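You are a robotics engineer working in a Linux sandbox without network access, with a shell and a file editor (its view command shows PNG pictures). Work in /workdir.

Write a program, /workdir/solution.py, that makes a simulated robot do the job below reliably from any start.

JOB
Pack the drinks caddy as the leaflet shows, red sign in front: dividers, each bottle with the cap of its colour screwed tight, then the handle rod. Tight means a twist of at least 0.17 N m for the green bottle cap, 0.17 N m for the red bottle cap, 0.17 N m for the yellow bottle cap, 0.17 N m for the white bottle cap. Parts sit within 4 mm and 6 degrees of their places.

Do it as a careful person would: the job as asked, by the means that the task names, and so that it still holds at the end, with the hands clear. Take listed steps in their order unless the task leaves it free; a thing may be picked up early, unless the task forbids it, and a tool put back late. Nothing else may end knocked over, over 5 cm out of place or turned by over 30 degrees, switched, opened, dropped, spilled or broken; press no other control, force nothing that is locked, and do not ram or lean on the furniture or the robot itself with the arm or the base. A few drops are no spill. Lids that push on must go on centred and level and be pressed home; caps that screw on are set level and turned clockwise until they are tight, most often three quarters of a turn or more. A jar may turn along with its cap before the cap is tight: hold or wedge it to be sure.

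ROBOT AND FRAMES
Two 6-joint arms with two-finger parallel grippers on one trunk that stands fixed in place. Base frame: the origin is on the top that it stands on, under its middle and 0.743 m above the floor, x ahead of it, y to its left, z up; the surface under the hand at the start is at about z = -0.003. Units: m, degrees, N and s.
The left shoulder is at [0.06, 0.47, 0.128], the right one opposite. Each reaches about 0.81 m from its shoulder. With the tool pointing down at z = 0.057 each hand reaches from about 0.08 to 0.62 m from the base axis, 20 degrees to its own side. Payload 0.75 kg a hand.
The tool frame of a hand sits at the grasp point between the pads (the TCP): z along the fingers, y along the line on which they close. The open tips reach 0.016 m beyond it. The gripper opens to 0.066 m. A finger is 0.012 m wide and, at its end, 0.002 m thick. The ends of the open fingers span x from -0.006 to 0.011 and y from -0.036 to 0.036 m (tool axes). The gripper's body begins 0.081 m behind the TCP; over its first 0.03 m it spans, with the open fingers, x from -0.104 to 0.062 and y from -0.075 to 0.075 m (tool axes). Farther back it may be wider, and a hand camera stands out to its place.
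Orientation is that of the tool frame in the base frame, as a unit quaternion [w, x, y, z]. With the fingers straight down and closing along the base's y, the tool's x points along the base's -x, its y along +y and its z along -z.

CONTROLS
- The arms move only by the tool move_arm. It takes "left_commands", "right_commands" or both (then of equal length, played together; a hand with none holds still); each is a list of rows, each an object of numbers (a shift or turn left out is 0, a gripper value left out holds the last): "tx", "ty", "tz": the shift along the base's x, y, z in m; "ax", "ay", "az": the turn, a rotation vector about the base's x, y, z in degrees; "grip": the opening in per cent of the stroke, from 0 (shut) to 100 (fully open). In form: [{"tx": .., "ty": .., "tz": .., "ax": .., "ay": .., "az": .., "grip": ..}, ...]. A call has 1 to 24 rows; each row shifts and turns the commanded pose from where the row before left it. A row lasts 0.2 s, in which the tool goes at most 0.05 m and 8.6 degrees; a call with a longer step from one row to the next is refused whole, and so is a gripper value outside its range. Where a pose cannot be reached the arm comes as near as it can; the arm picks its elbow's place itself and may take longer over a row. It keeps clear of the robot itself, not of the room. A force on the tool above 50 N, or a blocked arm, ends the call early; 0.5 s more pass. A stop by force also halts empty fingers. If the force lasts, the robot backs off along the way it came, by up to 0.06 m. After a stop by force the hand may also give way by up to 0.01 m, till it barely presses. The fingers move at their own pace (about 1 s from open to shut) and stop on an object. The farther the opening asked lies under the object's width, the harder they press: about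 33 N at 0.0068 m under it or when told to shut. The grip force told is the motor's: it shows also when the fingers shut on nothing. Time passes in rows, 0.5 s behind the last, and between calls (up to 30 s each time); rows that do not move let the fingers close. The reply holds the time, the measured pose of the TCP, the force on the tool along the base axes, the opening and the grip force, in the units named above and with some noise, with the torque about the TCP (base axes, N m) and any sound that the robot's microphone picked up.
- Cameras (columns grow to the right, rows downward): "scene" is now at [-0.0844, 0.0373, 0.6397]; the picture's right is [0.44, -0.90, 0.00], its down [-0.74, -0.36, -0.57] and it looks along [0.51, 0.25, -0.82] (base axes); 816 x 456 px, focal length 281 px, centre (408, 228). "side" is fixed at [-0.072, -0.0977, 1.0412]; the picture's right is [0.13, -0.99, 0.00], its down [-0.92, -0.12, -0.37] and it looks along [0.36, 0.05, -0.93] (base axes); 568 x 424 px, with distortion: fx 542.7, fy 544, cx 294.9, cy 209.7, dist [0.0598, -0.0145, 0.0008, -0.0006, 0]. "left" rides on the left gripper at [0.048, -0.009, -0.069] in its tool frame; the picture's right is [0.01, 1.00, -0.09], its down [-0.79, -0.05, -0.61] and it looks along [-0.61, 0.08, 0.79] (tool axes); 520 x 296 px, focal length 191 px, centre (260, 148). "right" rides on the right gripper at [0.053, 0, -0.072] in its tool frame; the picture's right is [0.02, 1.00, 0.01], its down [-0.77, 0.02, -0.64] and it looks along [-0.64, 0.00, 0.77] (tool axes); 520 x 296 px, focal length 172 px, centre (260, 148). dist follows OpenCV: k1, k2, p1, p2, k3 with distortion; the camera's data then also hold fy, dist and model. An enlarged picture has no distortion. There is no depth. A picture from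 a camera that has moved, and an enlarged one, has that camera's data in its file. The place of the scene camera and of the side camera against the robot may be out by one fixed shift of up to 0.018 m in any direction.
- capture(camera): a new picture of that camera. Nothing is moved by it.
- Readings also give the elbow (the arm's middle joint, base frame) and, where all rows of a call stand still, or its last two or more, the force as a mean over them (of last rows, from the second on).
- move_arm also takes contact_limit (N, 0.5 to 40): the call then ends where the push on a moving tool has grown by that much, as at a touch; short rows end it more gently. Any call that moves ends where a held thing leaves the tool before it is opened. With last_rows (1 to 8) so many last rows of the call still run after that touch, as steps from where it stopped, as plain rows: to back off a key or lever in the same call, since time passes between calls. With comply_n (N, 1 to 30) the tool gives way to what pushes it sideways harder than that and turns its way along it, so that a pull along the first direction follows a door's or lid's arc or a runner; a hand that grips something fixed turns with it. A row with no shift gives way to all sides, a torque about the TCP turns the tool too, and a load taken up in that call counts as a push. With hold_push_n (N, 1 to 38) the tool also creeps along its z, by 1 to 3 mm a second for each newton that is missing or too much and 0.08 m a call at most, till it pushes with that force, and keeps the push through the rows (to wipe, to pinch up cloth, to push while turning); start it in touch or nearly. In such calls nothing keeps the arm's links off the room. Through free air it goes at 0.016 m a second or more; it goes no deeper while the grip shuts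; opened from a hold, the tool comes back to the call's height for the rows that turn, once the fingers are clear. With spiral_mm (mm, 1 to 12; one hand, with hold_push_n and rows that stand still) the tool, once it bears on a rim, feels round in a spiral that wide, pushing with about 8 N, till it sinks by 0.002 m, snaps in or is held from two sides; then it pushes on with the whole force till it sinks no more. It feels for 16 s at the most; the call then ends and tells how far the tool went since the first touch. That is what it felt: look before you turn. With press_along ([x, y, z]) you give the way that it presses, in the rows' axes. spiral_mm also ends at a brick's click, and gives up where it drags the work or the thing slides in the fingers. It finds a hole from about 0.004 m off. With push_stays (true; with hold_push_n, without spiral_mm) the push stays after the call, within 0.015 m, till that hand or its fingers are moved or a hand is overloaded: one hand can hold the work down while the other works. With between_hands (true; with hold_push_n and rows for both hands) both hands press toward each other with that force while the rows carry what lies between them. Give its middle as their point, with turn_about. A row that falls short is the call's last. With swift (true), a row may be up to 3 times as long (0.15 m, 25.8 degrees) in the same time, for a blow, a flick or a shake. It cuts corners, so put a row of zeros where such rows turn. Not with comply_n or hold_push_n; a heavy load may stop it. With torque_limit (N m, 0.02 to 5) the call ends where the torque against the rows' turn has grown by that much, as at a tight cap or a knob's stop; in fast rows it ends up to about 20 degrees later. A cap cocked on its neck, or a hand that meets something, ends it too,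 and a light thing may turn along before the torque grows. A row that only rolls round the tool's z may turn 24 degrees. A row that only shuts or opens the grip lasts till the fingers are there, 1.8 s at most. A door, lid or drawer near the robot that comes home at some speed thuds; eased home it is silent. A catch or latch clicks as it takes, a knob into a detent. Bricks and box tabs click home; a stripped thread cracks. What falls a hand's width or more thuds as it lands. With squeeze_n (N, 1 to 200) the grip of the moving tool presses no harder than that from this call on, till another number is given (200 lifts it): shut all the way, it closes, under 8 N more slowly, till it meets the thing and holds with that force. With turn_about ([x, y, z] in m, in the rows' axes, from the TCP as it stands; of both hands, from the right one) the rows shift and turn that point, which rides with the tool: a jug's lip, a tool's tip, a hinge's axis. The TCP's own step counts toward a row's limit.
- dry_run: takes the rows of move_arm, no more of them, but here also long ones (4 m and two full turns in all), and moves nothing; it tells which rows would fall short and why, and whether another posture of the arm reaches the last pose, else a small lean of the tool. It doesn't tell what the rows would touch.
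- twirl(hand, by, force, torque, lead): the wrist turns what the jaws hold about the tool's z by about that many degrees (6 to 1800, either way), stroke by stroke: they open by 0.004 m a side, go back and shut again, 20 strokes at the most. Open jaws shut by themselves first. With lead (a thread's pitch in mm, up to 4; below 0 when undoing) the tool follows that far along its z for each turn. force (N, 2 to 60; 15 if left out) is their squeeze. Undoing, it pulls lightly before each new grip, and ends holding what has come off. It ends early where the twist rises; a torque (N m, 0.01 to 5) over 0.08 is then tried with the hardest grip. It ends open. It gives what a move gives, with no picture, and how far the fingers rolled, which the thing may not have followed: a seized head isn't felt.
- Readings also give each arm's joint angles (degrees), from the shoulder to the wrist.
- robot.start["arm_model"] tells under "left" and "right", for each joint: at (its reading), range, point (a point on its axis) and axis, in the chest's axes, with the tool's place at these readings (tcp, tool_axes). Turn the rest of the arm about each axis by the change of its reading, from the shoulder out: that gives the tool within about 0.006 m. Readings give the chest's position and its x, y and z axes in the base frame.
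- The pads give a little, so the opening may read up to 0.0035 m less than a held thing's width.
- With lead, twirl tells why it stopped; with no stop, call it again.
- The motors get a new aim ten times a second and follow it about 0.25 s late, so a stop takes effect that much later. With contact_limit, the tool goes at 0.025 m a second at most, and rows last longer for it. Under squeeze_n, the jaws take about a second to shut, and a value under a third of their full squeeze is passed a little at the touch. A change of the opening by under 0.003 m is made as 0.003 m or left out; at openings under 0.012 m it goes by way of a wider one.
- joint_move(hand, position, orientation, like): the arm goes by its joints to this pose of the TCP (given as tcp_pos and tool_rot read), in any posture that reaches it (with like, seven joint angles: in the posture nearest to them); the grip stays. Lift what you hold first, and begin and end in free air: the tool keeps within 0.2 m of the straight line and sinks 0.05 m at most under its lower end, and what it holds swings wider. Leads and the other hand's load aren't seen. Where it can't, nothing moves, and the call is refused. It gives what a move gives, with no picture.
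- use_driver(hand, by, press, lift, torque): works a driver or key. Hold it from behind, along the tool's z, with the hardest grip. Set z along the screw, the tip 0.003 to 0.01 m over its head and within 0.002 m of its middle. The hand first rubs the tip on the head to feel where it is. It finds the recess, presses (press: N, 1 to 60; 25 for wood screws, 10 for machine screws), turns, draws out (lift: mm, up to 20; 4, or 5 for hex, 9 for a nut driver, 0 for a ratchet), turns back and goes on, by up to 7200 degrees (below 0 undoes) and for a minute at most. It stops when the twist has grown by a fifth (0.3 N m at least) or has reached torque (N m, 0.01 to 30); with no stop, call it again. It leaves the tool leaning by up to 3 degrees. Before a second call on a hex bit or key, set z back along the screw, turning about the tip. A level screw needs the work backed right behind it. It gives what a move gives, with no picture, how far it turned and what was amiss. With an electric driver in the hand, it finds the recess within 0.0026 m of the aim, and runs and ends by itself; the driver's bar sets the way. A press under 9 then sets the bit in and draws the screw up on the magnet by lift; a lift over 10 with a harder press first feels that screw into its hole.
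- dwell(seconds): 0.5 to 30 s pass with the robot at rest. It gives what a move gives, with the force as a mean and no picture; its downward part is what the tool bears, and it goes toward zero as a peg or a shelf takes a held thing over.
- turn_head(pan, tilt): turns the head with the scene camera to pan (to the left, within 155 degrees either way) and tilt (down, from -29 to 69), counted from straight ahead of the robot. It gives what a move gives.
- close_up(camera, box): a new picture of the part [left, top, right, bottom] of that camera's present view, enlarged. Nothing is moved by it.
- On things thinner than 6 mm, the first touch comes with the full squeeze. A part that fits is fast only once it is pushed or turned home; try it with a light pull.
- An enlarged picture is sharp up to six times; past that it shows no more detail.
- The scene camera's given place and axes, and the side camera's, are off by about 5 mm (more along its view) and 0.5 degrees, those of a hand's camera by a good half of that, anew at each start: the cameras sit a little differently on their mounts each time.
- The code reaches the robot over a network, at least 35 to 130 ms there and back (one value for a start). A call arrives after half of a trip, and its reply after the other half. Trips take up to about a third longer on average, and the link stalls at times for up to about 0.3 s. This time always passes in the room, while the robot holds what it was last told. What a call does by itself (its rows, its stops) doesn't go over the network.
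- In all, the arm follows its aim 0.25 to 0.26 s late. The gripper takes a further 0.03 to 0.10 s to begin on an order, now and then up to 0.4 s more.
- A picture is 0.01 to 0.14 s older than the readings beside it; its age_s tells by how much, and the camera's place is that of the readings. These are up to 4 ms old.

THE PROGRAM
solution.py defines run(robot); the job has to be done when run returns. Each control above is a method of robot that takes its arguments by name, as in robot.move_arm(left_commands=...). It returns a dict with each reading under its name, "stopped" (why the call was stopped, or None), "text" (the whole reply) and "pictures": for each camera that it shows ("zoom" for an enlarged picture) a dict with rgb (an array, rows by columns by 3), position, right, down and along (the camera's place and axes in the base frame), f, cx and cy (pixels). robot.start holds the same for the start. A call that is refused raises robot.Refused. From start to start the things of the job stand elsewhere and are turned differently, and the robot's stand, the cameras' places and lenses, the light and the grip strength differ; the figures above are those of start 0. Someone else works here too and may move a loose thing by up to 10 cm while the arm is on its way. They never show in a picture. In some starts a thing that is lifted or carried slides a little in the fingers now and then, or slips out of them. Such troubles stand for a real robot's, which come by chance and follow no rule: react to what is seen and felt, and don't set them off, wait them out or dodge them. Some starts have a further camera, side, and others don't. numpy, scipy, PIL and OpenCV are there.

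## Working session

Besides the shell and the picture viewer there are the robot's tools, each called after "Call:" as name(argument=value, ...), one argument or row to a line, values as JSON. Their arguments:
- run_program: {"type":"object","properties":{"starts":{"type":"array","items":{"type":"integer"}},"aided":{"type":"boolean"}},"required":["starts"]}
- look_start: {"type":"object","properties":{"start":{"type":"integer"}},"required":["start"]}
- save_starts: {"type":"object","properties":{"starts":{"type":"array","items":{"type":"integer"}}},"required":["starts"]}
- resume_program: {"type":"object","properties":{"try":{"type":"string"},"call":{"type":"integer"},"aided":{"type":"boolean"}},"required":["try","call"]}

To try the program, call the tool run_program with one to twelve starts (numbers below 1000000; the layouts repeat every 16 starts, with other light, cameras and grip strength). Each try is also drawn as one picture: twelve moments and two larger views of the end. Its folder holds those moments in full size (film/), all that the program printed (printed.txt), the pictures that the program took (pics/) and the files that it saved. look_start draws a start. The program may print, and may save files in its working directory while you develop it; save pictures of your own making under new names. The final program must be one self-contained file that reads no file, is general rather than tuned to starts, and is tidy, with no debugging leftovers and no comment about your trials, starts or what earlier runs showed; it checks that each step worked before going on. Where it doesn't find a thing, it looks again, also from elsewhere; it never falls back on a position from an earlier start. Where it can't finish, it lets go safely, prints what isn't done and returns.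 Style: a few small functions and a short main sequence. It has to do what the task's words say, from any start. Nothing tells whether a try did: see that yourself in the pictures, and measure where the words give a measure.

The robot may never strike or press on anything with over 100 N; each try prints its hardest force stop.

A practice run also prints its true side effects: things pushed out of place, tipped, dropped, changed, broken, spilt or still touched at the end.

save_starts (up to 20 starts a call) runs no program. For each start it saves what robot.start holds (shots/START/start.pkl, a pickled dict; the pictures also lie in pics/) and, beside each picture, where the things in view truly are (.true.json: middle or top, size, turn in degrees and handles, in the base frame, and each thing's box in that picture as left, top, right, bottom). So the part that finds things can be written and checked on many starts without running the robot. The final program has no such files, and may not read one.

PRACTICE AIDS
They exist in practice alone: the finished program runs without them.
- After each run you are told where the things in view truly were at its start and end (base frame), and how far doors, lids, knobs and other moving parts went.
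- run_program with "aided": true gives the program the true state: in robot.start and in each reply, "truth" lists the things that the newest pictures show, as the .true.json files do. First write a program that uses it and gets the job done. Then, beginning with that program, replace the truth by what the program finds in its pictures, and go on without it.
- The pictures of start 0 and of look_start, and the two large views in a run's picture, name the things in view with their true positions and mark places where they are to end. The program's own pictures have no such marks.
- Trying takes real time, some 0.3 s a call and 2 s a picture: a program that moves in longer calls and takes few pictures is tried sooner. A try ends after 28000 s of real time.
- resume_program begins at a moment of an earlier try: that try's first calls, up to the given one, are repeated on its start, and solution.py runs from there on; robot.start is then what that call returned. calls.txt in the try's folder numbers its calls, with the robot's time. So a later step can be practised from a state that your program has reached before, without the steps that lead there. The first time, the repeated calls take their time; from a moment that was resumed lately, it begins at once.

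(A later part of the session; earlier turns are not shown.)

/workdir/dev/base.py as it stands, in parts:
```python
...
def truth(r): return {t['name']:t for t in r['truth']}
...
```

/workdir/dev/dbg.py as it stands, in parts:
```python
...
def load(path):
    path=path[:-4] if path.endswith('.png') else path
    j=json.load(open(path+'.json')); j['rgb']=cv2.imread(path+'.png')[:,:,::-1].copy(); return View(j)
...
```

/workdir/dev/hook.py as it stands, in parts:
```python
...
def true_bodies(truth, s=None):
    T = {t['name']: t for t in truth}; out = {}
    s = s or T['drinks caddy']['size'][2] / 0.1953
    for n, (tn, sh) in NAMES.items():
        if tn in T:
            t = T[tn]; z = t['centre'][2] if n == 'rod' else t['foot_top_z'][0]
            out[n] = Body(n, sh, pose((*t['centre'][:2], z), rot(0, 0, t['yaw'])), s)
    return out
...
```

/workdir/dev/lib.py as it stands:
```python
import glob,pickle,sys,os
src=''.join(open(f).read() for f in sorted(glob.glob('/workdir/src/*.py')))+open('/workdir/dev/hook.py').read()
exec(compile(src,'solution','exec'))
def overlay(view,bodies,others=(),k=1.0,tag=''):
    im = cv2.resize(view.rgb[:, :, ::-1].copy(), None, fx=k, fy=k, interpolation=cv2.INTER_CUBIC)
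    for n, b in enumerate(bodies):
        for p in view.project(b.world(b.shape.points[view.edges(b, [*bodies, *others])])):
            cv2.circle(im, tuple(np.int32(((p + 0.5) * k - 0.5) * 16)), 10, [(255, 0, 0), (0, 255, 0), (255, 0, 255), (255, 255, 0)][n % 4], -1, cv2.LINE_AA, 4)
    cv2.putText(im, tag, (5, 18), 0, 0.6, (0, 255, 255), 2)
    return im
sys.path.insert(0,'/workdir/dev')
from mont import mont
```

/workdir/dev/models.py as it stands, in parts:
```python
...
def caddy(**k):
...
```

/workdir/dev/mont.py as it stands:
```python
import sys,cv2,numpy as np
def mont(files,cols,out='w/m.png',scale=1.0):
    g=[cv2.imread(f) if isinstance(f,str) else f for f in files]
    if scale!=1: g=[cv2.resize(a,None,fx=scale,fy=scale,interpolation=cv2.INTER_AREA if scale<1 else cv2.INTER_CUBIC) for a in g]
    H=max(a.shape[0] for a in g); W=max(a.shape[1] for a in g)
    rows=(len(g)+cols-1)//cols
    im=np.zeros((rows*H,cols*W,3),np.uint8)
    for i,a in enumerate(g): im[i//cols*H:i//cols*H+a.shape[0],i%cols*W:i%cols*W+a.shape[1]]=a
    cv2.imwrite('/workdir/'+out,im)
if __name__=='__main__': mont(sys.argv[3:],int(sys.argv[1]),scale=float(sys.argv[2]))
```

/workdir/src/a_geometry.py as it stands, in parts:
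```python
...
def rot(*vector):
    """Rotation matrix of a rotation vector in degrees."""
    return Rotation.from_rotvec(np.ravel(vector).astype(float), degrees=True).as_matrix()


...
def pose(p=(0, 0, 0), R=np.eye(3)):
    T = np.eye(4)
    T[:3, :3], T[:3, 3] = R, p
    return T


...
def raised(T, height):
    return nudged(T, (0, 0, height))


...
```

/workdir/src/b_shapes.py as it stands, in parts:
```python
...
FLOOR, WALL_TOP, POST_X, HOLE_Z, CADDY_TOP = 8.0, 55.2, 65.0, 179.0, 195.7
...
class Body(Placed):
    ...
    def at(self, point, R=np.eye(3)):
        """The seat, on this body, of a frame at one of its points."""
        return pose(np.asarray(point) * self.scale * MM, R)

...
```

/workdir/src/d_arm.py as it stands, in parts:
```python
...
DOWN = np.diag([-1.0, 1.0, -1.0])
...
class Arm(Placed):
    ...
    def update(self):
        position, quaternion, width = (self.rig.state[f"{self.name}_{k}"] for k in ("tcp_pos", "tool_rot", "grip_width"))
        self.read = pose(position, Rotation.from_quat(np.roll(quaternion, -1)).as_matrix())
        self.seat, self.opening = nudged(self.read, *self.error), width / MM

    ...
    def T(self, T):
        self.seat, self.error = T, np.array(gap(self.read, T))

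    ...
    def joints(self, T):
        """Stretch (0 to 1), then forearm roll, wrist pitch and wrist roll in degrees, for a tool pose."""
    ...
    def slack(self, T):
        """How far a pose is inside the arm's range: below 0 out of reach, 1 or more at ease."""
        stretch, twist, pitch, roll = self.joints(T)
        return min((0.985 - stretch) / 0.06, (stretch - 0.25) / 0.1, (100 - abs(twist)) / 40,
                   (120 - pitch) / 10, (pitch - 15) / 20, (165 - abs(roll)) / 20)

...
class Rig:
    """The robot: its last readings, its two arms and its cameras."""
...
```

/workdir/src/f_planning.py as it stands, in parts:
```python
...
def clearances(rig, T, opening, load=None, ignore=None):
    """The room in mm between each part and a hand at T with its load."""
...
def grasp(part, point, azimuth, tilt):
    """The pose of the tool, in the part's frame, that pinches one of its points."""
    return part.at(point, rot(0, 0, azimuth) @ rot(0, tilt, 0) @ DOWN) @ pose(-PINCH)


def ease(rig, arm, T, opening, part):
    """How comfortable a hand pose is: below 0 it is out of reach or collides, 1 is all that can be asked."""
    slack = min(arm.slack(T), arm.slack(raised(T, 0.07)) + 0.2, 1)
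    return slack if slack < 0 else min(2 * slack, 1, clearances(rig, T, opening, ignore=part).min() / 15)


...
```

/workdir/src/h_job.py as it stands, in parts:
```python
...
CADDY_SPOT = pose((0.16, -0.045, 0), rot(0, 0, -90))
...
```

Call:
run_program(
  starts=[0,1,6,9],
  aided=true,
)

```text
start 0: the program crashed; ended at 70 s after 36 calls; force stops 0; side effects: none; picture: runs/011_start0/film.png
truly, at the start (base frame, m): drinks caddy middle [0.231, -0.067, 0.096], turned -118.0 degrees; long pale divider middle [0.345, 0.263, 0.04], turned -127.0 degrees; short dark divider middle [0.341, 0.192, 0.04], turned 177.0 degrees; cane juice bottle middle [0.503, -0.119, 0.065], turned 55.0 degrees; rose drink bottle middle [0.494, -0.048, 0.065], turned -9.0 degrees; turmeric drink bottle middle [0.416, -0.023, 0.065], turned -97.0 degrees; coconut milk bottle middle [0.413, -0.117, 0.065], turned 61.0 degrees; handle rod middle [0.349, 0.334, 0.025], turned 177.0 degrees; green bottle cap middle [0.314, 0.108, 0.016], turned 149.0 degrees; red bottle cap middle [0.423, 0.136, 0.016], turned 68.0 degrees; yellow bottle cap middle [0.364, 0.12, 0.016], turned -163.0 degrees; white bottle cap middle [0.254, 0.117, 0.016], turned 6.0 degrees; divider board middle [0.343, 0.228, 0.01], turned -3.0 degrees; bottle tray middle [0.454, -0.08, 0.004], turned -99.0 degrees; packed snack box middle [0.689, 0.19, 0.228], turned -88.0 degrees; packed snack box middle [0.699, 0.188, 0.171], turned -90.0 degrees
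truly, at the end (base frame, m): drinks caddy middle [0.161, -0.058, 0.096], turned -90.0 degrees; long pale divider middle [0.345, 0.263, 0.04], turned -127.0 degrees; short dark divider middle [0.341, 0.192, 0.04], turned 177.0 degrees; cane juice bottle middle [0.503, -0.119, 0.065], turned 55.0 degrees; rose drink bottle middle [0.494, -0.048, 0.065], turned -9.0 degrees; turmeric drink bottle middle [0.416, -0.023, 0.065], turned -97.0 degrees; coconut milk bottle middle [0.413, -0.117, 0.065], turned 61.0 degrees; handle rod middle [0.349, 0.334, 0.025], turned 177.0 degrees; green bottle cap middle [0.314, 0.108, 0.016], turned 149.0 degrees; red bottle cap middle [0.423, 0.136, 0.016], turned 68.0 degrees; yellow bottle cap middle [0.364, 0.12, 0.016], turned -163.0 degrees; white bottle cap middle [0.254, 0.117, 0.016], turned 6.0 degrees; divider board middle [0.343, 0.228, 0.01], turned -3.0 degrees; red checked towel middle [0.082, -0.682, 0.019], its own corners [[0.181, -0.636, 0.007], [0.108, -0.709, -0.002], [-0.016, -0.765, -0.002], [0.119, -0.631, 0.016]], 20% lying open
 z [ 0.  0. -1.] x [1. 0. 0.] 0.0s
   #15 move right [ 195.84 -111.32  262.36] left [1.22 4.39 5.62] [ 0.51 -0.68  0.21] F [-2.2, -6.0, -4.9]
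#17 v3 look right caddy 0.59  corr [-0.09 -2.22  0.48] [-1.    0.27 -0.48] 1s
choose caddy 1.21 right at [ 66.87   0.   185.89] z [ 0.  0. -1.] x [1. 0. 0.] 0.0s
   #18 move right [ 195.79 -111.54  222.36] left [-1.93 -3.29  2.54] [ 0.8   0.05 -0.13] F [3.1, 7.9, 2.6]
#20 v4 look right caddy 0.62  corr [ 0.   -0.03 -0.66] [-0.16 -0.17 -0.29] 1s
   #22 move right [ 195.76 -111.7   192.36] left [-0.37  2.27 -3.4 ] [-0.18  0.38  0.18] F [1.7, 5.2, 2.5]
   #26 move right [ 195.72 -112.57  225.56] left [0.2 0.3 5. ] [ 0.67 -0.16  0.13] F [-1.1, -4.5, -5.6]
   #27 move right [126.1  -99.87 226.32] left [-1.72 -3.3   4.75] [ 0.63  0.19 -0.26] F [0.2, 2.2, -4.0]
   #28 move right [ 154.44 -107.78  226.8 ] left [ 2.02 -0.01 -1.46] [-0.08 -1.06  0.38] F [-0.3, 0.5, -3.8]
   #29 move right [ 156.88 -112.65  205.22] left [-0.84 -0.28 -2.35] [-0.03  0.   -0.31] F [1.9, 7.7, 0.4]
   #30 move right [ 157.72 -112.37  188.56] left [ 0.3  0.9 -2. ] [-0.35  0.11 -0.11] F [2.6, 6.2, 1.1]
   #32 move right [ 157.48 -113.07  225.56] left [0.16 0.8  5.5 ] [ 0.57 -0.11 -0.01] F [-0.7, 0.4, -4.7]
   #33 move right [ 157.32 -213.87  250.06] left [-0.3 -5.1 -9.6] [-1.49  0.22  0.02] F [1.4, 4.9, 3.1]
   #34 move right [ 200. -360.  270.] left [-1.82  2.87 -2.16] [ 0.43  0.62 -0.46] F [3.2, 2.1, 3.3]
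caddy [ 0.16 -0.05 -0.  ] -89.63225855988705 {'name': 'drinks caddy', 'centre': [0.161, -0.058, 0.096], 'size': [0.141, 0.117, 0.198], 'yaw': -90.0, 'tilt': 0, 'foot_top_z': [-0.003, 0.195]}
choose long divider -0.05 left at [-16.46   0.    52.46] z [ 0.21 -0.   -0.98] x [ 0.01 -0.98  0.2 ] 0.1s
Traceback (most recent call last):
  File "solution.py", line 1027, in run
    insert_divider(rig, 'long divider')
    ~~~~~~~~~~~~~~^^^^^^^^^^^^^^^^^^^^^
  File "solution.py", line 930, in insert_divider
    arm, goal = pick(rig, [rig.left], part, grasps, [caddy.T @ seat for seat in seats], 5)
                ~~~~^^^^^^^^^^^^^^^^^^^^^^^^^^^^^^^^^^^^^^^^^^^^^^^^^^^^^^^^^^^^^^^^^^^^^^
  File "solution.py", line 847, in pick
    raise Trouble(f"there is no way to take the {part.name}")
<run_path>.Trouble: there is no way to take the long divider

start 1: the program crashed; ended at 77 s after 41 calls; force stops 0; side effects: none; picture: runs/011_start1/film.png
truly, at the start (base frame, m): drinks caddy middle [0.206, -0.065, 0.099], turned -76.0 degrees; long pale divider middle [0.256, 0.25, 0.041], turned -47.0 degrees; short dark divider middle [0.27, 0.174, 0.041], turned -178.0 degrees; cane juice bottle middle [0.45, -0.132, 0.066], turned -124.0 degrees; rose drink bottle middle [0.432, -0.022, 0.066], turned 8.0 degrees; turmeric drink bottle middle [0.366, -0.117, 0.066], turned 117.0 degrees; coconut milk bottle middle [0.364, -0.042, 0.066], turned -84.0 degrees; handle rod middle [0.263, 0.323, 0.025], turned -178.0 degrees; green bottle cap middle [0.308, 0.107, 0.015], turned 113.0 degrees; red bottle cap middle [0.252, 0.109, 0.015], turned -36.0 degrees; yellow bottle cap middle [0.192, 0.106, 0.015], turned 157.0 degrees; white bottle cap middle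 [0.374, 0.1, 0.015], turned -162.0 degrees; bottle tray middle [0.406, -0.09, 0.002], turned -82.0 degrees; divider board middle [0.268, 0.211, 0.009], turned 2.0 degrees; packed snack box middle [0.616, 0.211, 0.23], turned -96.0 degrees; packed snack box middle [0.627, 0.208, 0.17], turned -98.0 degrees
truly, at the end (base frame, m): drinks caddy middle [0.153, -0.065, 0.099], turned -91.0 degrees; long pale divider middle [0.256, 0.25, 0.041], turned -47.0 degrees; short dark divider middle [0.27, 0.174, 0.041], turned -178.0 degrees; cane juice bottle middle [0.45, -0.132, 0.066], turned -124.0 degrees; rose drink bottle middle [0.432, -0.022, 0.066], turned 8.0 degrees; turmeric drink bottle middle [0.366, -0.117, 0.066], turned 117.0 degrees; coconut milk bottle middle [0.364, -0.042, 0.066], turned -84.0 degrees; handle rod middle [0.263, 0.323, 0.025], turned -178.0 degrees; green bottle cap middle [0.308, 0.107, 0.015], turned 113.0 degrees; red bottle cap middle [0.252, 0.109, 0.015], turned -36.0 degrees; yellow bottle cap middle [0.192, 0.106, 0.015], turned 157.0 degrees; white bottle cap middle [0.374, 0.1, 0.015], turned -162.0 degrees; divider board middle [0.268, 0.211, 0.009], turned 2.0 degrees; packed snack box middle [0.617, 0.423, 0.17], turned -86.0 degrees; bottle tray middle [0.406, -0.09, 0.002], turned -82.0 degrees; packed snack box middle [0.616, 0.211, 0.23], turned -96.0 degrees
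 [ 0.  0. -1.] x [-1.  0.  0.] 0.1s
   #15 move right [ 229.6  -120.13  270.61] left [1.69 3.28 3.87] [ 0.99  0.3  -0.14] F [-2.6, -5.8, -3.8]
#17 v3 look right caddy 0.71  corr [-1.83 -1.56  0.81] [0.15 0.45 0.05] 1s
choose caddy 1.21 right at [ 68.79   0.   191.22] z [ 0.  0. -1.] x [-1.  0.  0.] 0.0s
   #18 move right [ 229.47 -120.26  230.61] left [-1.01 -1.39 -1.64] [ 0.14 -0.13 -0.08] F [1.7, 4.5, 3.0]
#20 v4 look right caddy 0.68  corr [ 0.01  0.34 -0.03] [-0.15  0.25 -0.13] 1s
   #23 move right [ 229.37 -120.36  200.61] left [ 0.08  0.77 -2.01] [-0.45 -0.02  0.06] F [2.9, 6.1, 2.0]
   #30 move right [ 229.79 -120.13  234.91] left [-0.1 -0.9  3.2] [ 0.24 -0.08  0.11] F [-2.5, -6.3, -5.7]
   #31 move right [ 181.65 -109.1   235.16] left [-2.64 -4.27  4.34] [ 0.81 -0.   -0.59] F [2.3, 8.4, -0.6]
   #32 move right [ 165.97 -109.72  236.04] left [ 0.08 -0.1  -0.58] [0.24 0.3  0.25] F [2.2, 8.2, -1.1]
   #33 move right [ 163.97 -113.66  214.77] left [ 0.77  3.16 -0.24] [0.33 0.06 0.38] F [3.0, 8.1, -0.4]
   #35 move right [ 163.79 -114.83  196.01] left [-0.2 -1.  -4.2] [-0.8   0.22  0.01] F [1.0, 3.0, 0.1]
   #37 move right [ 163.92 -114.53  235.21] left [ 0.53 -0.4   4.89] [ 0.69 -0.22 -0.35] F [0.6, 0.6, -2.3]
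   #38 move right [ 163.39 -214.13  260.31] left [-0.8 -3.6 -7.7] [-1.26  0.1   0.12] F [1.8, 5.7, 2.1]
   #39 move right [ 200. -360.  270.] left [ 0.81  1.03 -2.21] [-0.08 -0.75  0.01] F [1.3, 1.8, 1.5]
caddy [ 0.16 -0.06  0.  ] -89.94721066765469 {'name': 'drinks caddy', 'centre': [0.153, -0.065, 0.099], 'size': [0.149, 0.123, 0.208], 'yaw': -91.0, 'tilt': 0, 'foot_top_z': [-0.005, 0.203]}
choose long divider -0.04 left at [27.51  0.   53.97] z [ 0.21 -0.   -0.98] x [-0.    0.98  0.21] 0.1s
Traceback (most recent call last):
  File "solution.py", line 1027, in run
    insert_divider(rig, 'long divider')
    ~~~~~~~~~~~~~~^^^^^^^^^^^^^^^^^^^^^
  File "solution.py", line 930, in insert_divider
    arm, goal = pick(rig, [rig.left], part, grasps, [caddy.T @ seat for seat in seats], 5)
                ~~~~^^^^^^^^^^^^^^^^^^^^^^^^^^^^^^^^^^^^^^^^^^^^^^^^^^^^^^^^^^^^^^^^^^^^^^
  File "solution.py", line 847, in pick
    raise Trouble(f"there is no way to take the {part.name}")
<run_path>.Trouble: there is no way to take the long divider

start 6: the program crashed; ended at 13 s after 11 calls; force stops 0; side effects: none; picture: runs/011_start6/film.png
truly, at the start (base frame, m): drinks caddy middle [0.229, -0.027, 0.093], turned 142.0 degrees; long pale divider middle [0.324, 0.283, 0.038], turned 40.0 degrees; short dark divider middle [0.31, 0.208, 0.038], turned 179.0 degrees; cane juice bottle middle [0.417, -0.087, 0.062], turned 93.0 degrees; rose drink bottle middle [0.487, 0.006, 0.062], turned -83.0 degrees; turmeric drink bottle middle [0.429, -0.008, 0.062], turned 89.0 degrees; coconut milk bottle middle [0.483, -0.078, 0.062], turned -154.0 degrees; handle rod middle [0.311, 0.351, 0.022], turned 179.0 degrees; green bottle cap middle [0.216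, 0.149, 0.013], turned -88.0 degrees; red bottle cap middle [0.27, 0.148, 0.013], turned 130.0 degrees; yellow bottle cap middle [0.394, 0.112, 0.013], turned 39.0 degrees; white bottle cap middle [0.341, 0.147, 0.013], turned -55.0 degrees; divider board middle [0.31, 0.244, 0.007], turned -1.0 degrees; packed snack box middle [0.639, 0.24, 0.218], turned -87.0 degrees; bottle tray middle [0.455, -0.045, 0.001], turned -87.0 degrees; packed snack box middle [0.649, 0.238, 0.166], turned -90.0 degrees
truly, at the end (base frame, m): drinks caddy middle [0.229, -0.027, 0.093], turned 142.0 degrees; long pale divider middle [0.324, 0.283, 0.038], turned 40.0 degrees; short dark divider middle [0.31, 0.208, 0.038], turned 179.0 degrees; cane juice bottle middle [0.417, -0.087, 0.062], turned 93.0 degrees; rose drink bottle middle [0.487, 0.006, 0.062], turned -83.0 degrees; turmeric drink bottle middle [0.429, -0.008, 0.062], turned 89.0 degrees; coconut milk bottle middle [0.483, -0.078, 0.062], turned -154.0 degrees; handle rod middle [0.311, 0.351, 0.022], turned 179.0 degrees; green bottle cap middle [0.216, 0.149, 0.013], turned -88.0 degrees; red bottle cap middle [0.27, 0.148, 0.013], turned 130.0 degrees; yellow bottle cap middle [0.394, 0.112, 0.013], turned 39.0 degrees; white bottle cap middle [0.341, 0.147, 0.013], turned -55.0 degrees; divider board middle [0.31, 0.244, 0.007], turned -1.0 degrees; red checked towel middle [0.169, -0.699, 0.016], its own corners [[0.261, -0.639, 0.004], [0.199, -0.721, -0.005], [0.083, -0.794, -0.005], [0.198, -0.643, 0.013]], 20% lying open
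   #2 move left [316.7 155.8 281.6] left [ 0.8 -1.1  1. ] [0.12 0.23 0.  ] F [-4.3, 5.6, -4.1]
   #3 move left [200. 360. 270.] left [-2.7  1.4 -5.9] [ 0.22 -1.03  0.05] F [2.6, -1.9, 2.3]
   #6 move right [270.9 -97.7 326.5] left [-0.3  0.1 -1.3] [-0.23  0.11  0.  ] F [-4.8, -8.7, -6.9]
   #7 move right [ 200. -360.  270.] left [-2.   1.3 -2.8] [-0.15 -1.12  0.27] F [2.4, 1.7, 2.6]
Traceback (most recent call last):
  File "solution.py", line 1024, in run
    prepare(rig); print('scale', rig.caddy.scale, time.time()-t0)
    ~~~~~~~^^^^^
  File "solution.py", line 900, in prepare
    survey(rig)
    ~~~~~~^^^^^
  File "solution.py", line 737, in survey
    raise Trouble(f"a {kind} is not to be seen")
<run_path>.Trouble: a bottle is not to be seen

start 9: the program crashed; ended at 12 s after 11 calls; force stops 0; side effects: none; picture: runs/011_start9/film.png
truly, at the start (base frame, m): drinks caddy middle [0.261, -0.075, 0.089], turned -69.0 degrees; long pale divider middle [0.268, 0.274, 0.034], turned -172.0 degrees; short dark divider middle [0.287, 0.207, 0.034], turned 57.0 degrees; cane juice bottle middle [0.402, -0.073, 0.058], turned 122.0 degrees; rose drink bottle middle [0.456, 0.002, 0.058], turned 123.0 degrees; turmeric drink bottle middle [0.475, -0.059, 0.058], turned 17.0 degrees; coconut milk bottle middle [0.373, 0.007, 0.058], turned -154.0 degrees; handle rod middle [0.258, 0.343, 0.019], turned -172.0 degrees; green bottle cap middle [0.363, 0.131, 0.01], turned 151.0 degrees; red bottle cap middle [0.216, 0.107, 0.01], turned -2.0 degrees; yellow bottle cap middle [0.315, 0.128, 0.01], turned -70.0 degrees; white bottle cap middle [0.261, 0.132, 0.01], turned 160.0 degrees; divider board middle [0.273, 0.239, 0.004], turned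 8.0 degrees; bottle tray middle [0.419, -0.032, -0.002], turned -75.0 degrees; packed snack box middle [0.614, 0.277, 0.216], turned -97.0 degrees; packed snack box middle [0.624, 0.274, 0.163], turned -100.0 degrees
truly, at the end (base frame, m): drinks caddy middle [0.261, -0.075, 0.089], turned -69.0 degrees; long pale divider middle [0.268, 0.274, 0.034], turned -172.0 degrees; short dark divider middle [0.287, 0.207, 0.034], turned 57.0 degrees; cane juice bottle middle [0.402, -0.073, 0.058], turned 122.0 degrees; rose drink bottle middle [0.456, 0.002, 0.058], turned 123.0 degrees; turmeric drink bottle middle [0.475, -0.059, 0.058], turned 17.0 degrees; coconut milk bottle middle [0.373, 0.007, 0.058], turned -154.0 degrees; handle rod middle [0.258, 0.343, 0.019], turned -172.0 degrees; green bottle cap middle [0.363, 0.131, 0.01], turned 151.0 degrees; red bottle cap middle [0.216, 0.107, 0.01], turned -2.0 degrees; yellow bottle cap middle [0.315, 0.128, 0.01], turned -70.0 degrees; white bottle cap middle [0.261, 0.132, 0.01], turned 160.0 degrees; divider board middle [0.273, 0.239, 0.004], turned 8.0 degrees; red checked towel middle [0.164, -0.687, 0.014], its own corners [[0.254, -0.624, 0.001], [0.195, -0.709, -0.008], [0.082, -0.785, -0.008], [0.192, -0.631, 0.011]], 20% lying open; packed snack box middle [0.557, 0.36, 0.051], turned -121.0 degrees; packed snack box middle [0.614, 0.277, 0.216], turned -97.0 degrees
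   #2 move left [335.6 108.5 276. ] left [ 0.3 -0.2 -0.4] [0.11 0.11 0.  ] F [-6.1, 9.0, -7.6]
   #3 move left [200. 360. 270.] left [-1.9  1.4 -6.5] [ 0.77 -0.88 -0.27] F [2.9, -1.3, 3.0]
   #6 move right [ 309.  -170.8  276.8] left [ 1.1  0.9 -0.4] [-0.23 -0.    0.  ] F [-5.0, -5.9, -4.9]
   #7 move right [ 200. -360.  270.] left [-2.7 -3.1 -4. ] [-0.5  -0.67  0.27] F [2.7, 3.2, 3.6]
Traceback (most recent call last):
  File "solution.py", line 1024, in run
    prepare(rig); print('scale', rig.caddy.scale, time.time()-t0)
    ~~~~~~~^^^^^
  File "solution.py", line 900, in prepare
    survey(rig)
    ~~~~~~^^^^^
  File "solution.py", line 737, in survey
    raise Trouble(f"a {kind} is not to be seen")
<run_path>.Trouble: a bottle is not to be seen
```

```bash
cd /workdir; ls runs/011_start6/pics runs/011_start9/pics; python3 dev/mont.py 1 1 $(ls runs/011_start6/pics/*zoom.png | tail -1) $(ls runs/011_start9/pics/*zoom.png | tail -1); cat $(ls runs/011_start6/pics/*zoom.json | tail -1) | head -c 600
```

```text
runs/011_start6/pics:
000_left.json
000_left.png
000_right.json
000_right.png
000_scene.json
000_scene.png
000_side.json
000_side.png
001_zoom.json
001_zoom.png
006_zoom.json
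006_zoom.png
012_scene.json
012_scene.png
013_zoom.json
013_zoom.png

runs/011_start9/pics:
000_left.json
000_left.png
000_right.json
000_right.png
000_scene.json
000_scene.png
000_side.json
000_side.png
001_zoom.json
001_zoom.png
006_zoom.json
006_zoom.png
012_scene.json
012_scene.png
013_zoom.json
013_zoom.png
{"position": [-0.0778, 0.0116, 0.6384], "right": [0.1391, -0.9903, 0.0], "down": [-0.8215, -0.1154, -0.5584], "along": [0.553, 0.0776, -0.8296], "f": 635.6, "cx": 467.4, "cy": 169.6, "age_s": 0.049}
```

View /workdir/w/m.png

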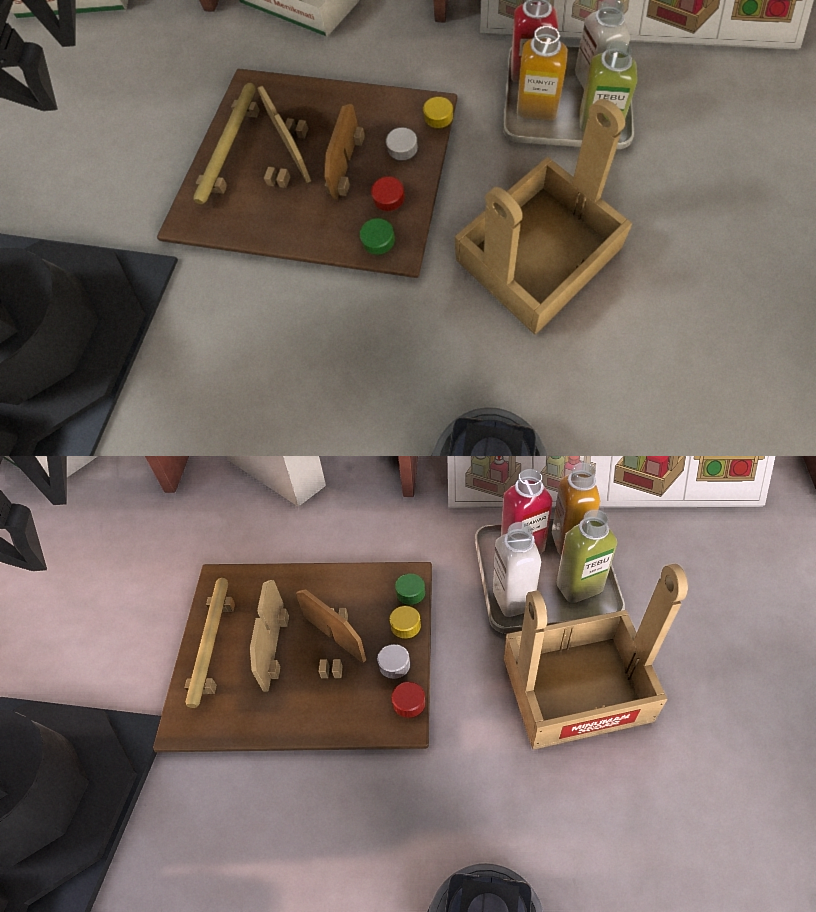

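```bash
cd /workdir/dev; cat >> lib.py <<'E'
import json
def fake(n, canonical=True):
    class Rb: start=pickle.load(open(f'/workdir/shots/{n}/start.pkl','rb'))
    rig=Rig(Rb); truth={}
    for f in glob.glob(f'/workdir/shots/{n}/pics/*.true.json'):
        d=json.load(open(f)); d=d if isinstance(d,list) else d['things']
        truth.update({t['name']:t for t in d})
    for k,b in true_bodies(truth.values()).items():
        p=rig.parts[k]; p.T,p.scale,p.known=b.T,b.scale,True
    if canonical: rig.caddy.T=raised(CADDY_SPOT,rig.caddy.T[2,3])
    for a in rig.arms: a.seat=pose((0.2,0.36*a.side,0.27),rot(0,0,-75*a.side)@DOWN)
    return rig
E
cat > t13.py <<'E'
from lib import *
rig=fake(0); c=rig.caddy; part=rig.parts['long divider']; arm=rig.left
goal=c.T@c.at((0,0,FLOOR))
for az in (0,180):
  for x in (-26,-16,16,26):
    for tilt in (-25,-12,0,12,25):
        h=grasp(part,(x,0,51),az,tilt); T=goal@h
        print(az,x,tilt,'slack %.2f %.2f'%(arm.slack(T),arm.slack(raised(T,.07))),np.array(arm.joints(T)),'clear %.1f'%clearances(rig,T,9,ignore=part).min(),'| pick %.2f'%ease(rig,arm,part.T@h,19,part))
E
python3 t13.py
```

```text
0 -26 -25 slack 1.11 1.69 [ 0.71 -9.7  37.11 20.43] clear -23.0 | pick 1.00
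0 -26 -12 slack 2.07 2.43 [ 0.79 -3.12 56.32 14.03] clear -15.2 | pick 1.00
0 -26 0 slack 2.10 1.47 [ 0.86  0.   74.25 11.49] clear -18.6 | pick 1.00
0 -26 12 slack 1.00 0.43 [ 0.93  2.19 92.93 10.47] clear -20.5 | pick 1.00
0 -26 25 slack -0.09 -1.22 [  0.99   4.65 117.74  11.05] clear -20.6 | pick 1.00
0 -16 -25 slack 1.15 1.73 [ 0.73 -9.28 38.01 19.7 ] clear -27.6 | pick 1.00
0 -16 -12 slack 2.12 2.34 [ 0.81 -3.01 57.49 13.66] clear -5.3 | pick 1.00
0 -16 0 slack 1.83 1.22 [ 0.88  0.   75.81 11.26] clear -18.6 | pick 1.00
0 -16 12 slack 0.73 0.18 [ 0.94  2.16 95.28 10.36] clear -16.5 | pick 1.00
0 -16 25 slack -0.56 -1.19 [  1.01   4.98 125.63  11.64] clear -29.2 | pick 1.00
0 16 -25 slack 1.31 1.88 [ 0.78 -8.06 41.28 17.56] clear -8.8 | pick 1.00
0 16 -12 slack 2.15 1.53 [ 0.86 -2.7  61.78 12.54] clear -6.1 | pick 1.00
0 16 0 slack 0.98 0.40 [ 0.93  0.   81.8  10.59] clear -12.7 | pick 1.00
0 16 12 slack -0.12 -0.65 [  0.99   2.13 107.42  10.24] clear -25.8 | pick 1.00
0 16 25 slack -1.22 -1.67 [  1.06   4.7  125.13  10.99] clear -15.3 | pick 0.92
0 26 -25 slack 1.37 1.94 [ 0.8  -7.71 42.43 16.94] clear -4.0 | pick 1.00
0 26 -12 slack 1.88 1.28 [ 0.87 -2.61 63.31 12.22] clear -8.2 | pick 1.00
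0 26 0 slack 0.72 0.15 [ 0.94  0.   84.15 10.4 ] clear -6.6 | pick 1.00
0 26 12 slack -0.39 -0.91 [  1.01   2.19 114.35  10.35] clear -25.7 | pick 1.00
0 26 25 slack -1.49 -1.94 [  1.07   4.62 124.98  10.8 ] clear -13.5 | pick 0.59
180 -26 -25 slack -0.20 -1.26 [   0.98    4.59  114.96 -169.08] clear -4.0 | pick 1.00
180 -26 -12 slack -0.22 -0.20 [   0.91    2.22   91.72 -169.45] clear -8.2 | pick 1.00
180 -26 0 slack -0.17 -0.17 [   0.85    0.     73.24 -168.35] clear -6.6 | pick 1.00
180 -26 12 slack -0.03 -0.07 [   0.78   -3.2    55.33 -165.69] clear -25.5 | pick 1.00
180 -26 25 slack 0.30 0.16 [   0.7   -10.09   36.08 -158.95] clear -11.9 | pick 1.00
180 -16 -25 slack -0.20 -1.23 [   1.      4.81  121.73 -168.64] clear -8.8 | pick 1.00
180 -16 -12 slack -0.23 -0.20 [   0.93    2.18   93.89 -169.56] clear -6.1 | pick 1.00
180 -16 0 slack -0.18 -0.18 [   0.86    0.     74.72 -168.58] clear -12.7 | pick 1.00
180 -16 12 slack -0.05 -0.09 [   0.79   -3.09   56.46 -166.08] clear -25.8 | pick 1.00
180 -16 25 slack 0.26 0.13 [   0.72   -9.65   36.96 -159.71] clear -15.3 | pick 1.00
180 16 -25 slack -1.07 -1.53 [   1.05    4.77  125.49 -168.86] clear -29.2 | pick 0.99
180 16 -12 slack -0.24 -0.49 [   0.98    2.12  103.86 -169.77] clear -5.3 | pick 1.00
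180 16 0 slack -0.21 -0.21 [   0.91    0.     80.35 -169.27] clear -18.6 | pick 1.00
180 16 12 slack -0.11 -0.14 [   0.84   -2.77   60.57 -167.22] clear -16.5 | pick 1.00
180 16 25 slack 0.15 0.05 [   0.77   -8.36   40.13 -161.94] clear -29.2 | pick 1.00
180 26 -25 slack -1.34 -1.79 [   1.07    4.68  125.33 -169.05] clear -23.3 | pick 0.65
180 26 -12 slack -0.23 -0.75 [   1.      2.17  111.1  -169.67] clear -15.2 | pick 1.00
180 26 0 slack -0.22 -0.22 [   0.93    0.     82.5  -169.47] clear -18.6 | pick 1.00
180 26 12 slack -0.13 -0.16 [   0.86   -2.67   62.04 -167.55] clear -20.5 | pick 1.00
180 26 25 slack 0.12 0.02 [   0.78   -8.     41.25 -162.58] clear -20.6 | pick 1.00
```

```bash
cd /workdir/dev; cat > t13.py <<'E'
from lib import *
rig=fake(0); c=rig.caddy; part=rig.parts['long divider']; arm=rig.left
for s in (0.93,1.07):
  c.scale=part.scale=s
  for up in (0,10):
    goal=c.T@c.at((0,0,FLOOR+up))
    for depth in (7,11):
      res=[]
      for x in (-42,-36,-30,-24,-18,-12,12,18,24,30,36,42):
        for tilt in range(-36,37,3):
            h=grasp(part,(x,0,66-depth),0,tilt); T=goal@h
            res.append((min(clearances(rig,raised(T,u),15,ignore=part).min() for u in (0,.02,.04)),x,tilt,arm.slack(T),arm.slack(raised(T,.07))))
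      res.sort(reverse=True); print(s,up,depth,[tuple(round(float(v),1) for v in r) for r in res[:4]])
E
python3 t13.py
```

```text
0.93 0 7 [(5.3, 30.0, -9.0, 1.5, 0.9), (4.9, 36.0, -12.0, 1.7, 1.1), (4.6, 24.0, -6.0, 1.4, 0.8), (4.3, 42.0, -15.0, 1.8, 1.2)]
0.93 0 11 [(4.4, 42.0, -15.0, 1.9, 1.3), (4.1, 36.0, -12.0, 1.7, 1.1), (2.8, 42.0, -18.0, 2.0, 1.6), (2.6, 30.0, -9.0, 1.6, 1.0)]
0.93 10 7 [(8.5, 12.0, 0.0, 1.0, 0.4), (7.3, 18.0, -3.0, 1.2, 0.5), (6.4, 24.0, -6.0, 1.3, 0.7), (5.6, 30.0, -9.0, 1.5, 0.8)]
0.93 10 11 [(7.2, 18.0, -3.0, 1.2, 0.6), (6.4, 24.0, -6.0, 1.3, 0.7), (5.5, 30.0, -9.0, 1.5, 0.9), (5.0, 12.0, 0.0, 1.1, 0.4)]
1.07 0 7 [(2.8, 42.0, -27.0, 1.4, 2.0), (2.3, 42.0, -24.0, 1.7, 1.9), (1.2, 36.0, -24.0, 1.6, 2.0), (0.9, 36.0, -21.0, 1.9, 1.7)]
1.07 0 11 [(2.5, 42.0, -27.0, 1.4, 1.9), (1.0, 36.0, -24.0, 1.6, 2.1), (-0.6, 42.0, -30.0, 1.1, 1.7), (-0.8, 30.0, -21.0, 1.8, 1.9)]
1.07 10 7 [(8.6, 42.0, -21.0, 2.0, 1.5), (7.4, 36.0, -18.0, 2.0, 1.3), (6.2, 42.0, -24.0, 1.7, 1.8), (5.8, 30.0, -15.0, 1.9, 1.2)]
1.07 10 11 [(5.9, 42.0, -24.0, 1.7, 1.8), (5.1, 36.0, -21.0, 1.9, 1.7), (4.6, 42.0, -21.0, 2.0, 1.5), (3.7, 30.0, -18.0, 2.1, 1.5)]
```

```bash
cd /workdir/dev; cat > t13.py <<'E'
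from lib import *
rig=fake(0); c=rig.caddy; arm=rig.left
for name,yaw,ups in (('long divider',0,(22,)),('short divider',90,(0,15))):
 part=rig.parts[name]
 for s in (0.93,1.07):
  c.scale=part.scale=s
  for up in ups:
    goal=c.T@c.at((0,0,FLOOR+up),rot(0,0,yaw))
    for depth in (8,):
      res=[]
      for az in (0,180):
       for x in (-30,-24,-18,-12,0,12,18,24,30):
        for tilt in range(-36,37,4):
            h=grasp(part,(x,0,66-depth),az,tilt); T=goal@h
            if arm.slack(raised(T,.07))>0.1: res.append((min(clearances(rig,raised(T,u),15,ignore=part).min() for u in (0,.02,.04)),az,x,tilt,arm.slack(T),arm.slack(raised(T,.07))))
      res.sort(reverse=True); print(name,s,up,depth,[tuple(round(float(v),1) for v in r) for r in res[:5]])
E
python3 t13.py
```

```text
long divider 0.93 22 8 [(8.5, 0.0, 12.0, 0.0, 1.0, 0.3), (7.3, 0.0, 18.0, -4.0, 1.2, 0.5), (5.3, 0.0, 24.0, -8.0, 1.4, 0.8), (4.3, 0.0, 0.0, 4.0, 0.9, 0.2), (4.2, 0.0, 30.0, -8.0, 1.3, 0.6)]
long divider 1.07 22 8 [(12.7, 0.0, 30.0, -12.0, 1.5, 0.8), (11.4, 0.0, 24.0, -8.0, 1.2, 0.5), (8.7, 0.0, 12.0, -4.0, 1.2, 0.5), (8.5, 0.0, 18.0, -8.0, 1.4, 0.7), (8.3, 0.0, 18.0, -4.0, 1.0, 0.3)]
short divider 0.93 0 8 [(21.9, 0.0, 12.0, 36.0, 0.6, 0.2), (21.8, 180.0, -12.0, 36.0, 1.6, 1.5), (20.0, 0.0, 18.0, 32.0, 0.6, 0.2), (19.7, 180.0, -18.0, 32.0, 1.7, 1.4), (19.3, 0.0, 12.0, 32.0, 0.7, 0.2)]
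short divider 0.93 15 8 [(24.2, 180.0, -24.0, 36.0, 1.6, 1.3), (23.5, 180.0, -24.0, 32.0, 1.7, 1.3), (23.5, 180.0, -18.0, 36.0, 1.6, 1.4), (22.7, 180.0, -12.0, 36.0, 1.6, 1.4), (22.7, 180.0, -18.0, 32.0, 1.7, 1.3)]
short divider 1.07 0 8 [(23.2, 180.0, -18.0, 32.0, 1.7, 1.3), (22.5, 180.0, -12.0, 36.0, 1.6, 1.4), (22.5, 180.0, -18.0, 36.0, 1.6, 1.4), (20.5, 180.0, -24.0, 28.0, 1.8, 1.3), (19.7, 180.0, -24.0, 32.0, 1.7, 1.3)]
short divider 1.07 15 8 [(27.9, 180.0, -18.0, 36.0, 1.6, 1.2), (24.2, 180.0, -24.0, 36.0, 1.6, 1.2), (23.9, 180.0, -18.0, 32.0, 1.7, 1.2), (23.7, 180.0, -24.0, 32.0, 1.7, 1.2), (23.3, 180.0, -12.0, 36.0, 1.6, 1.3)]
```

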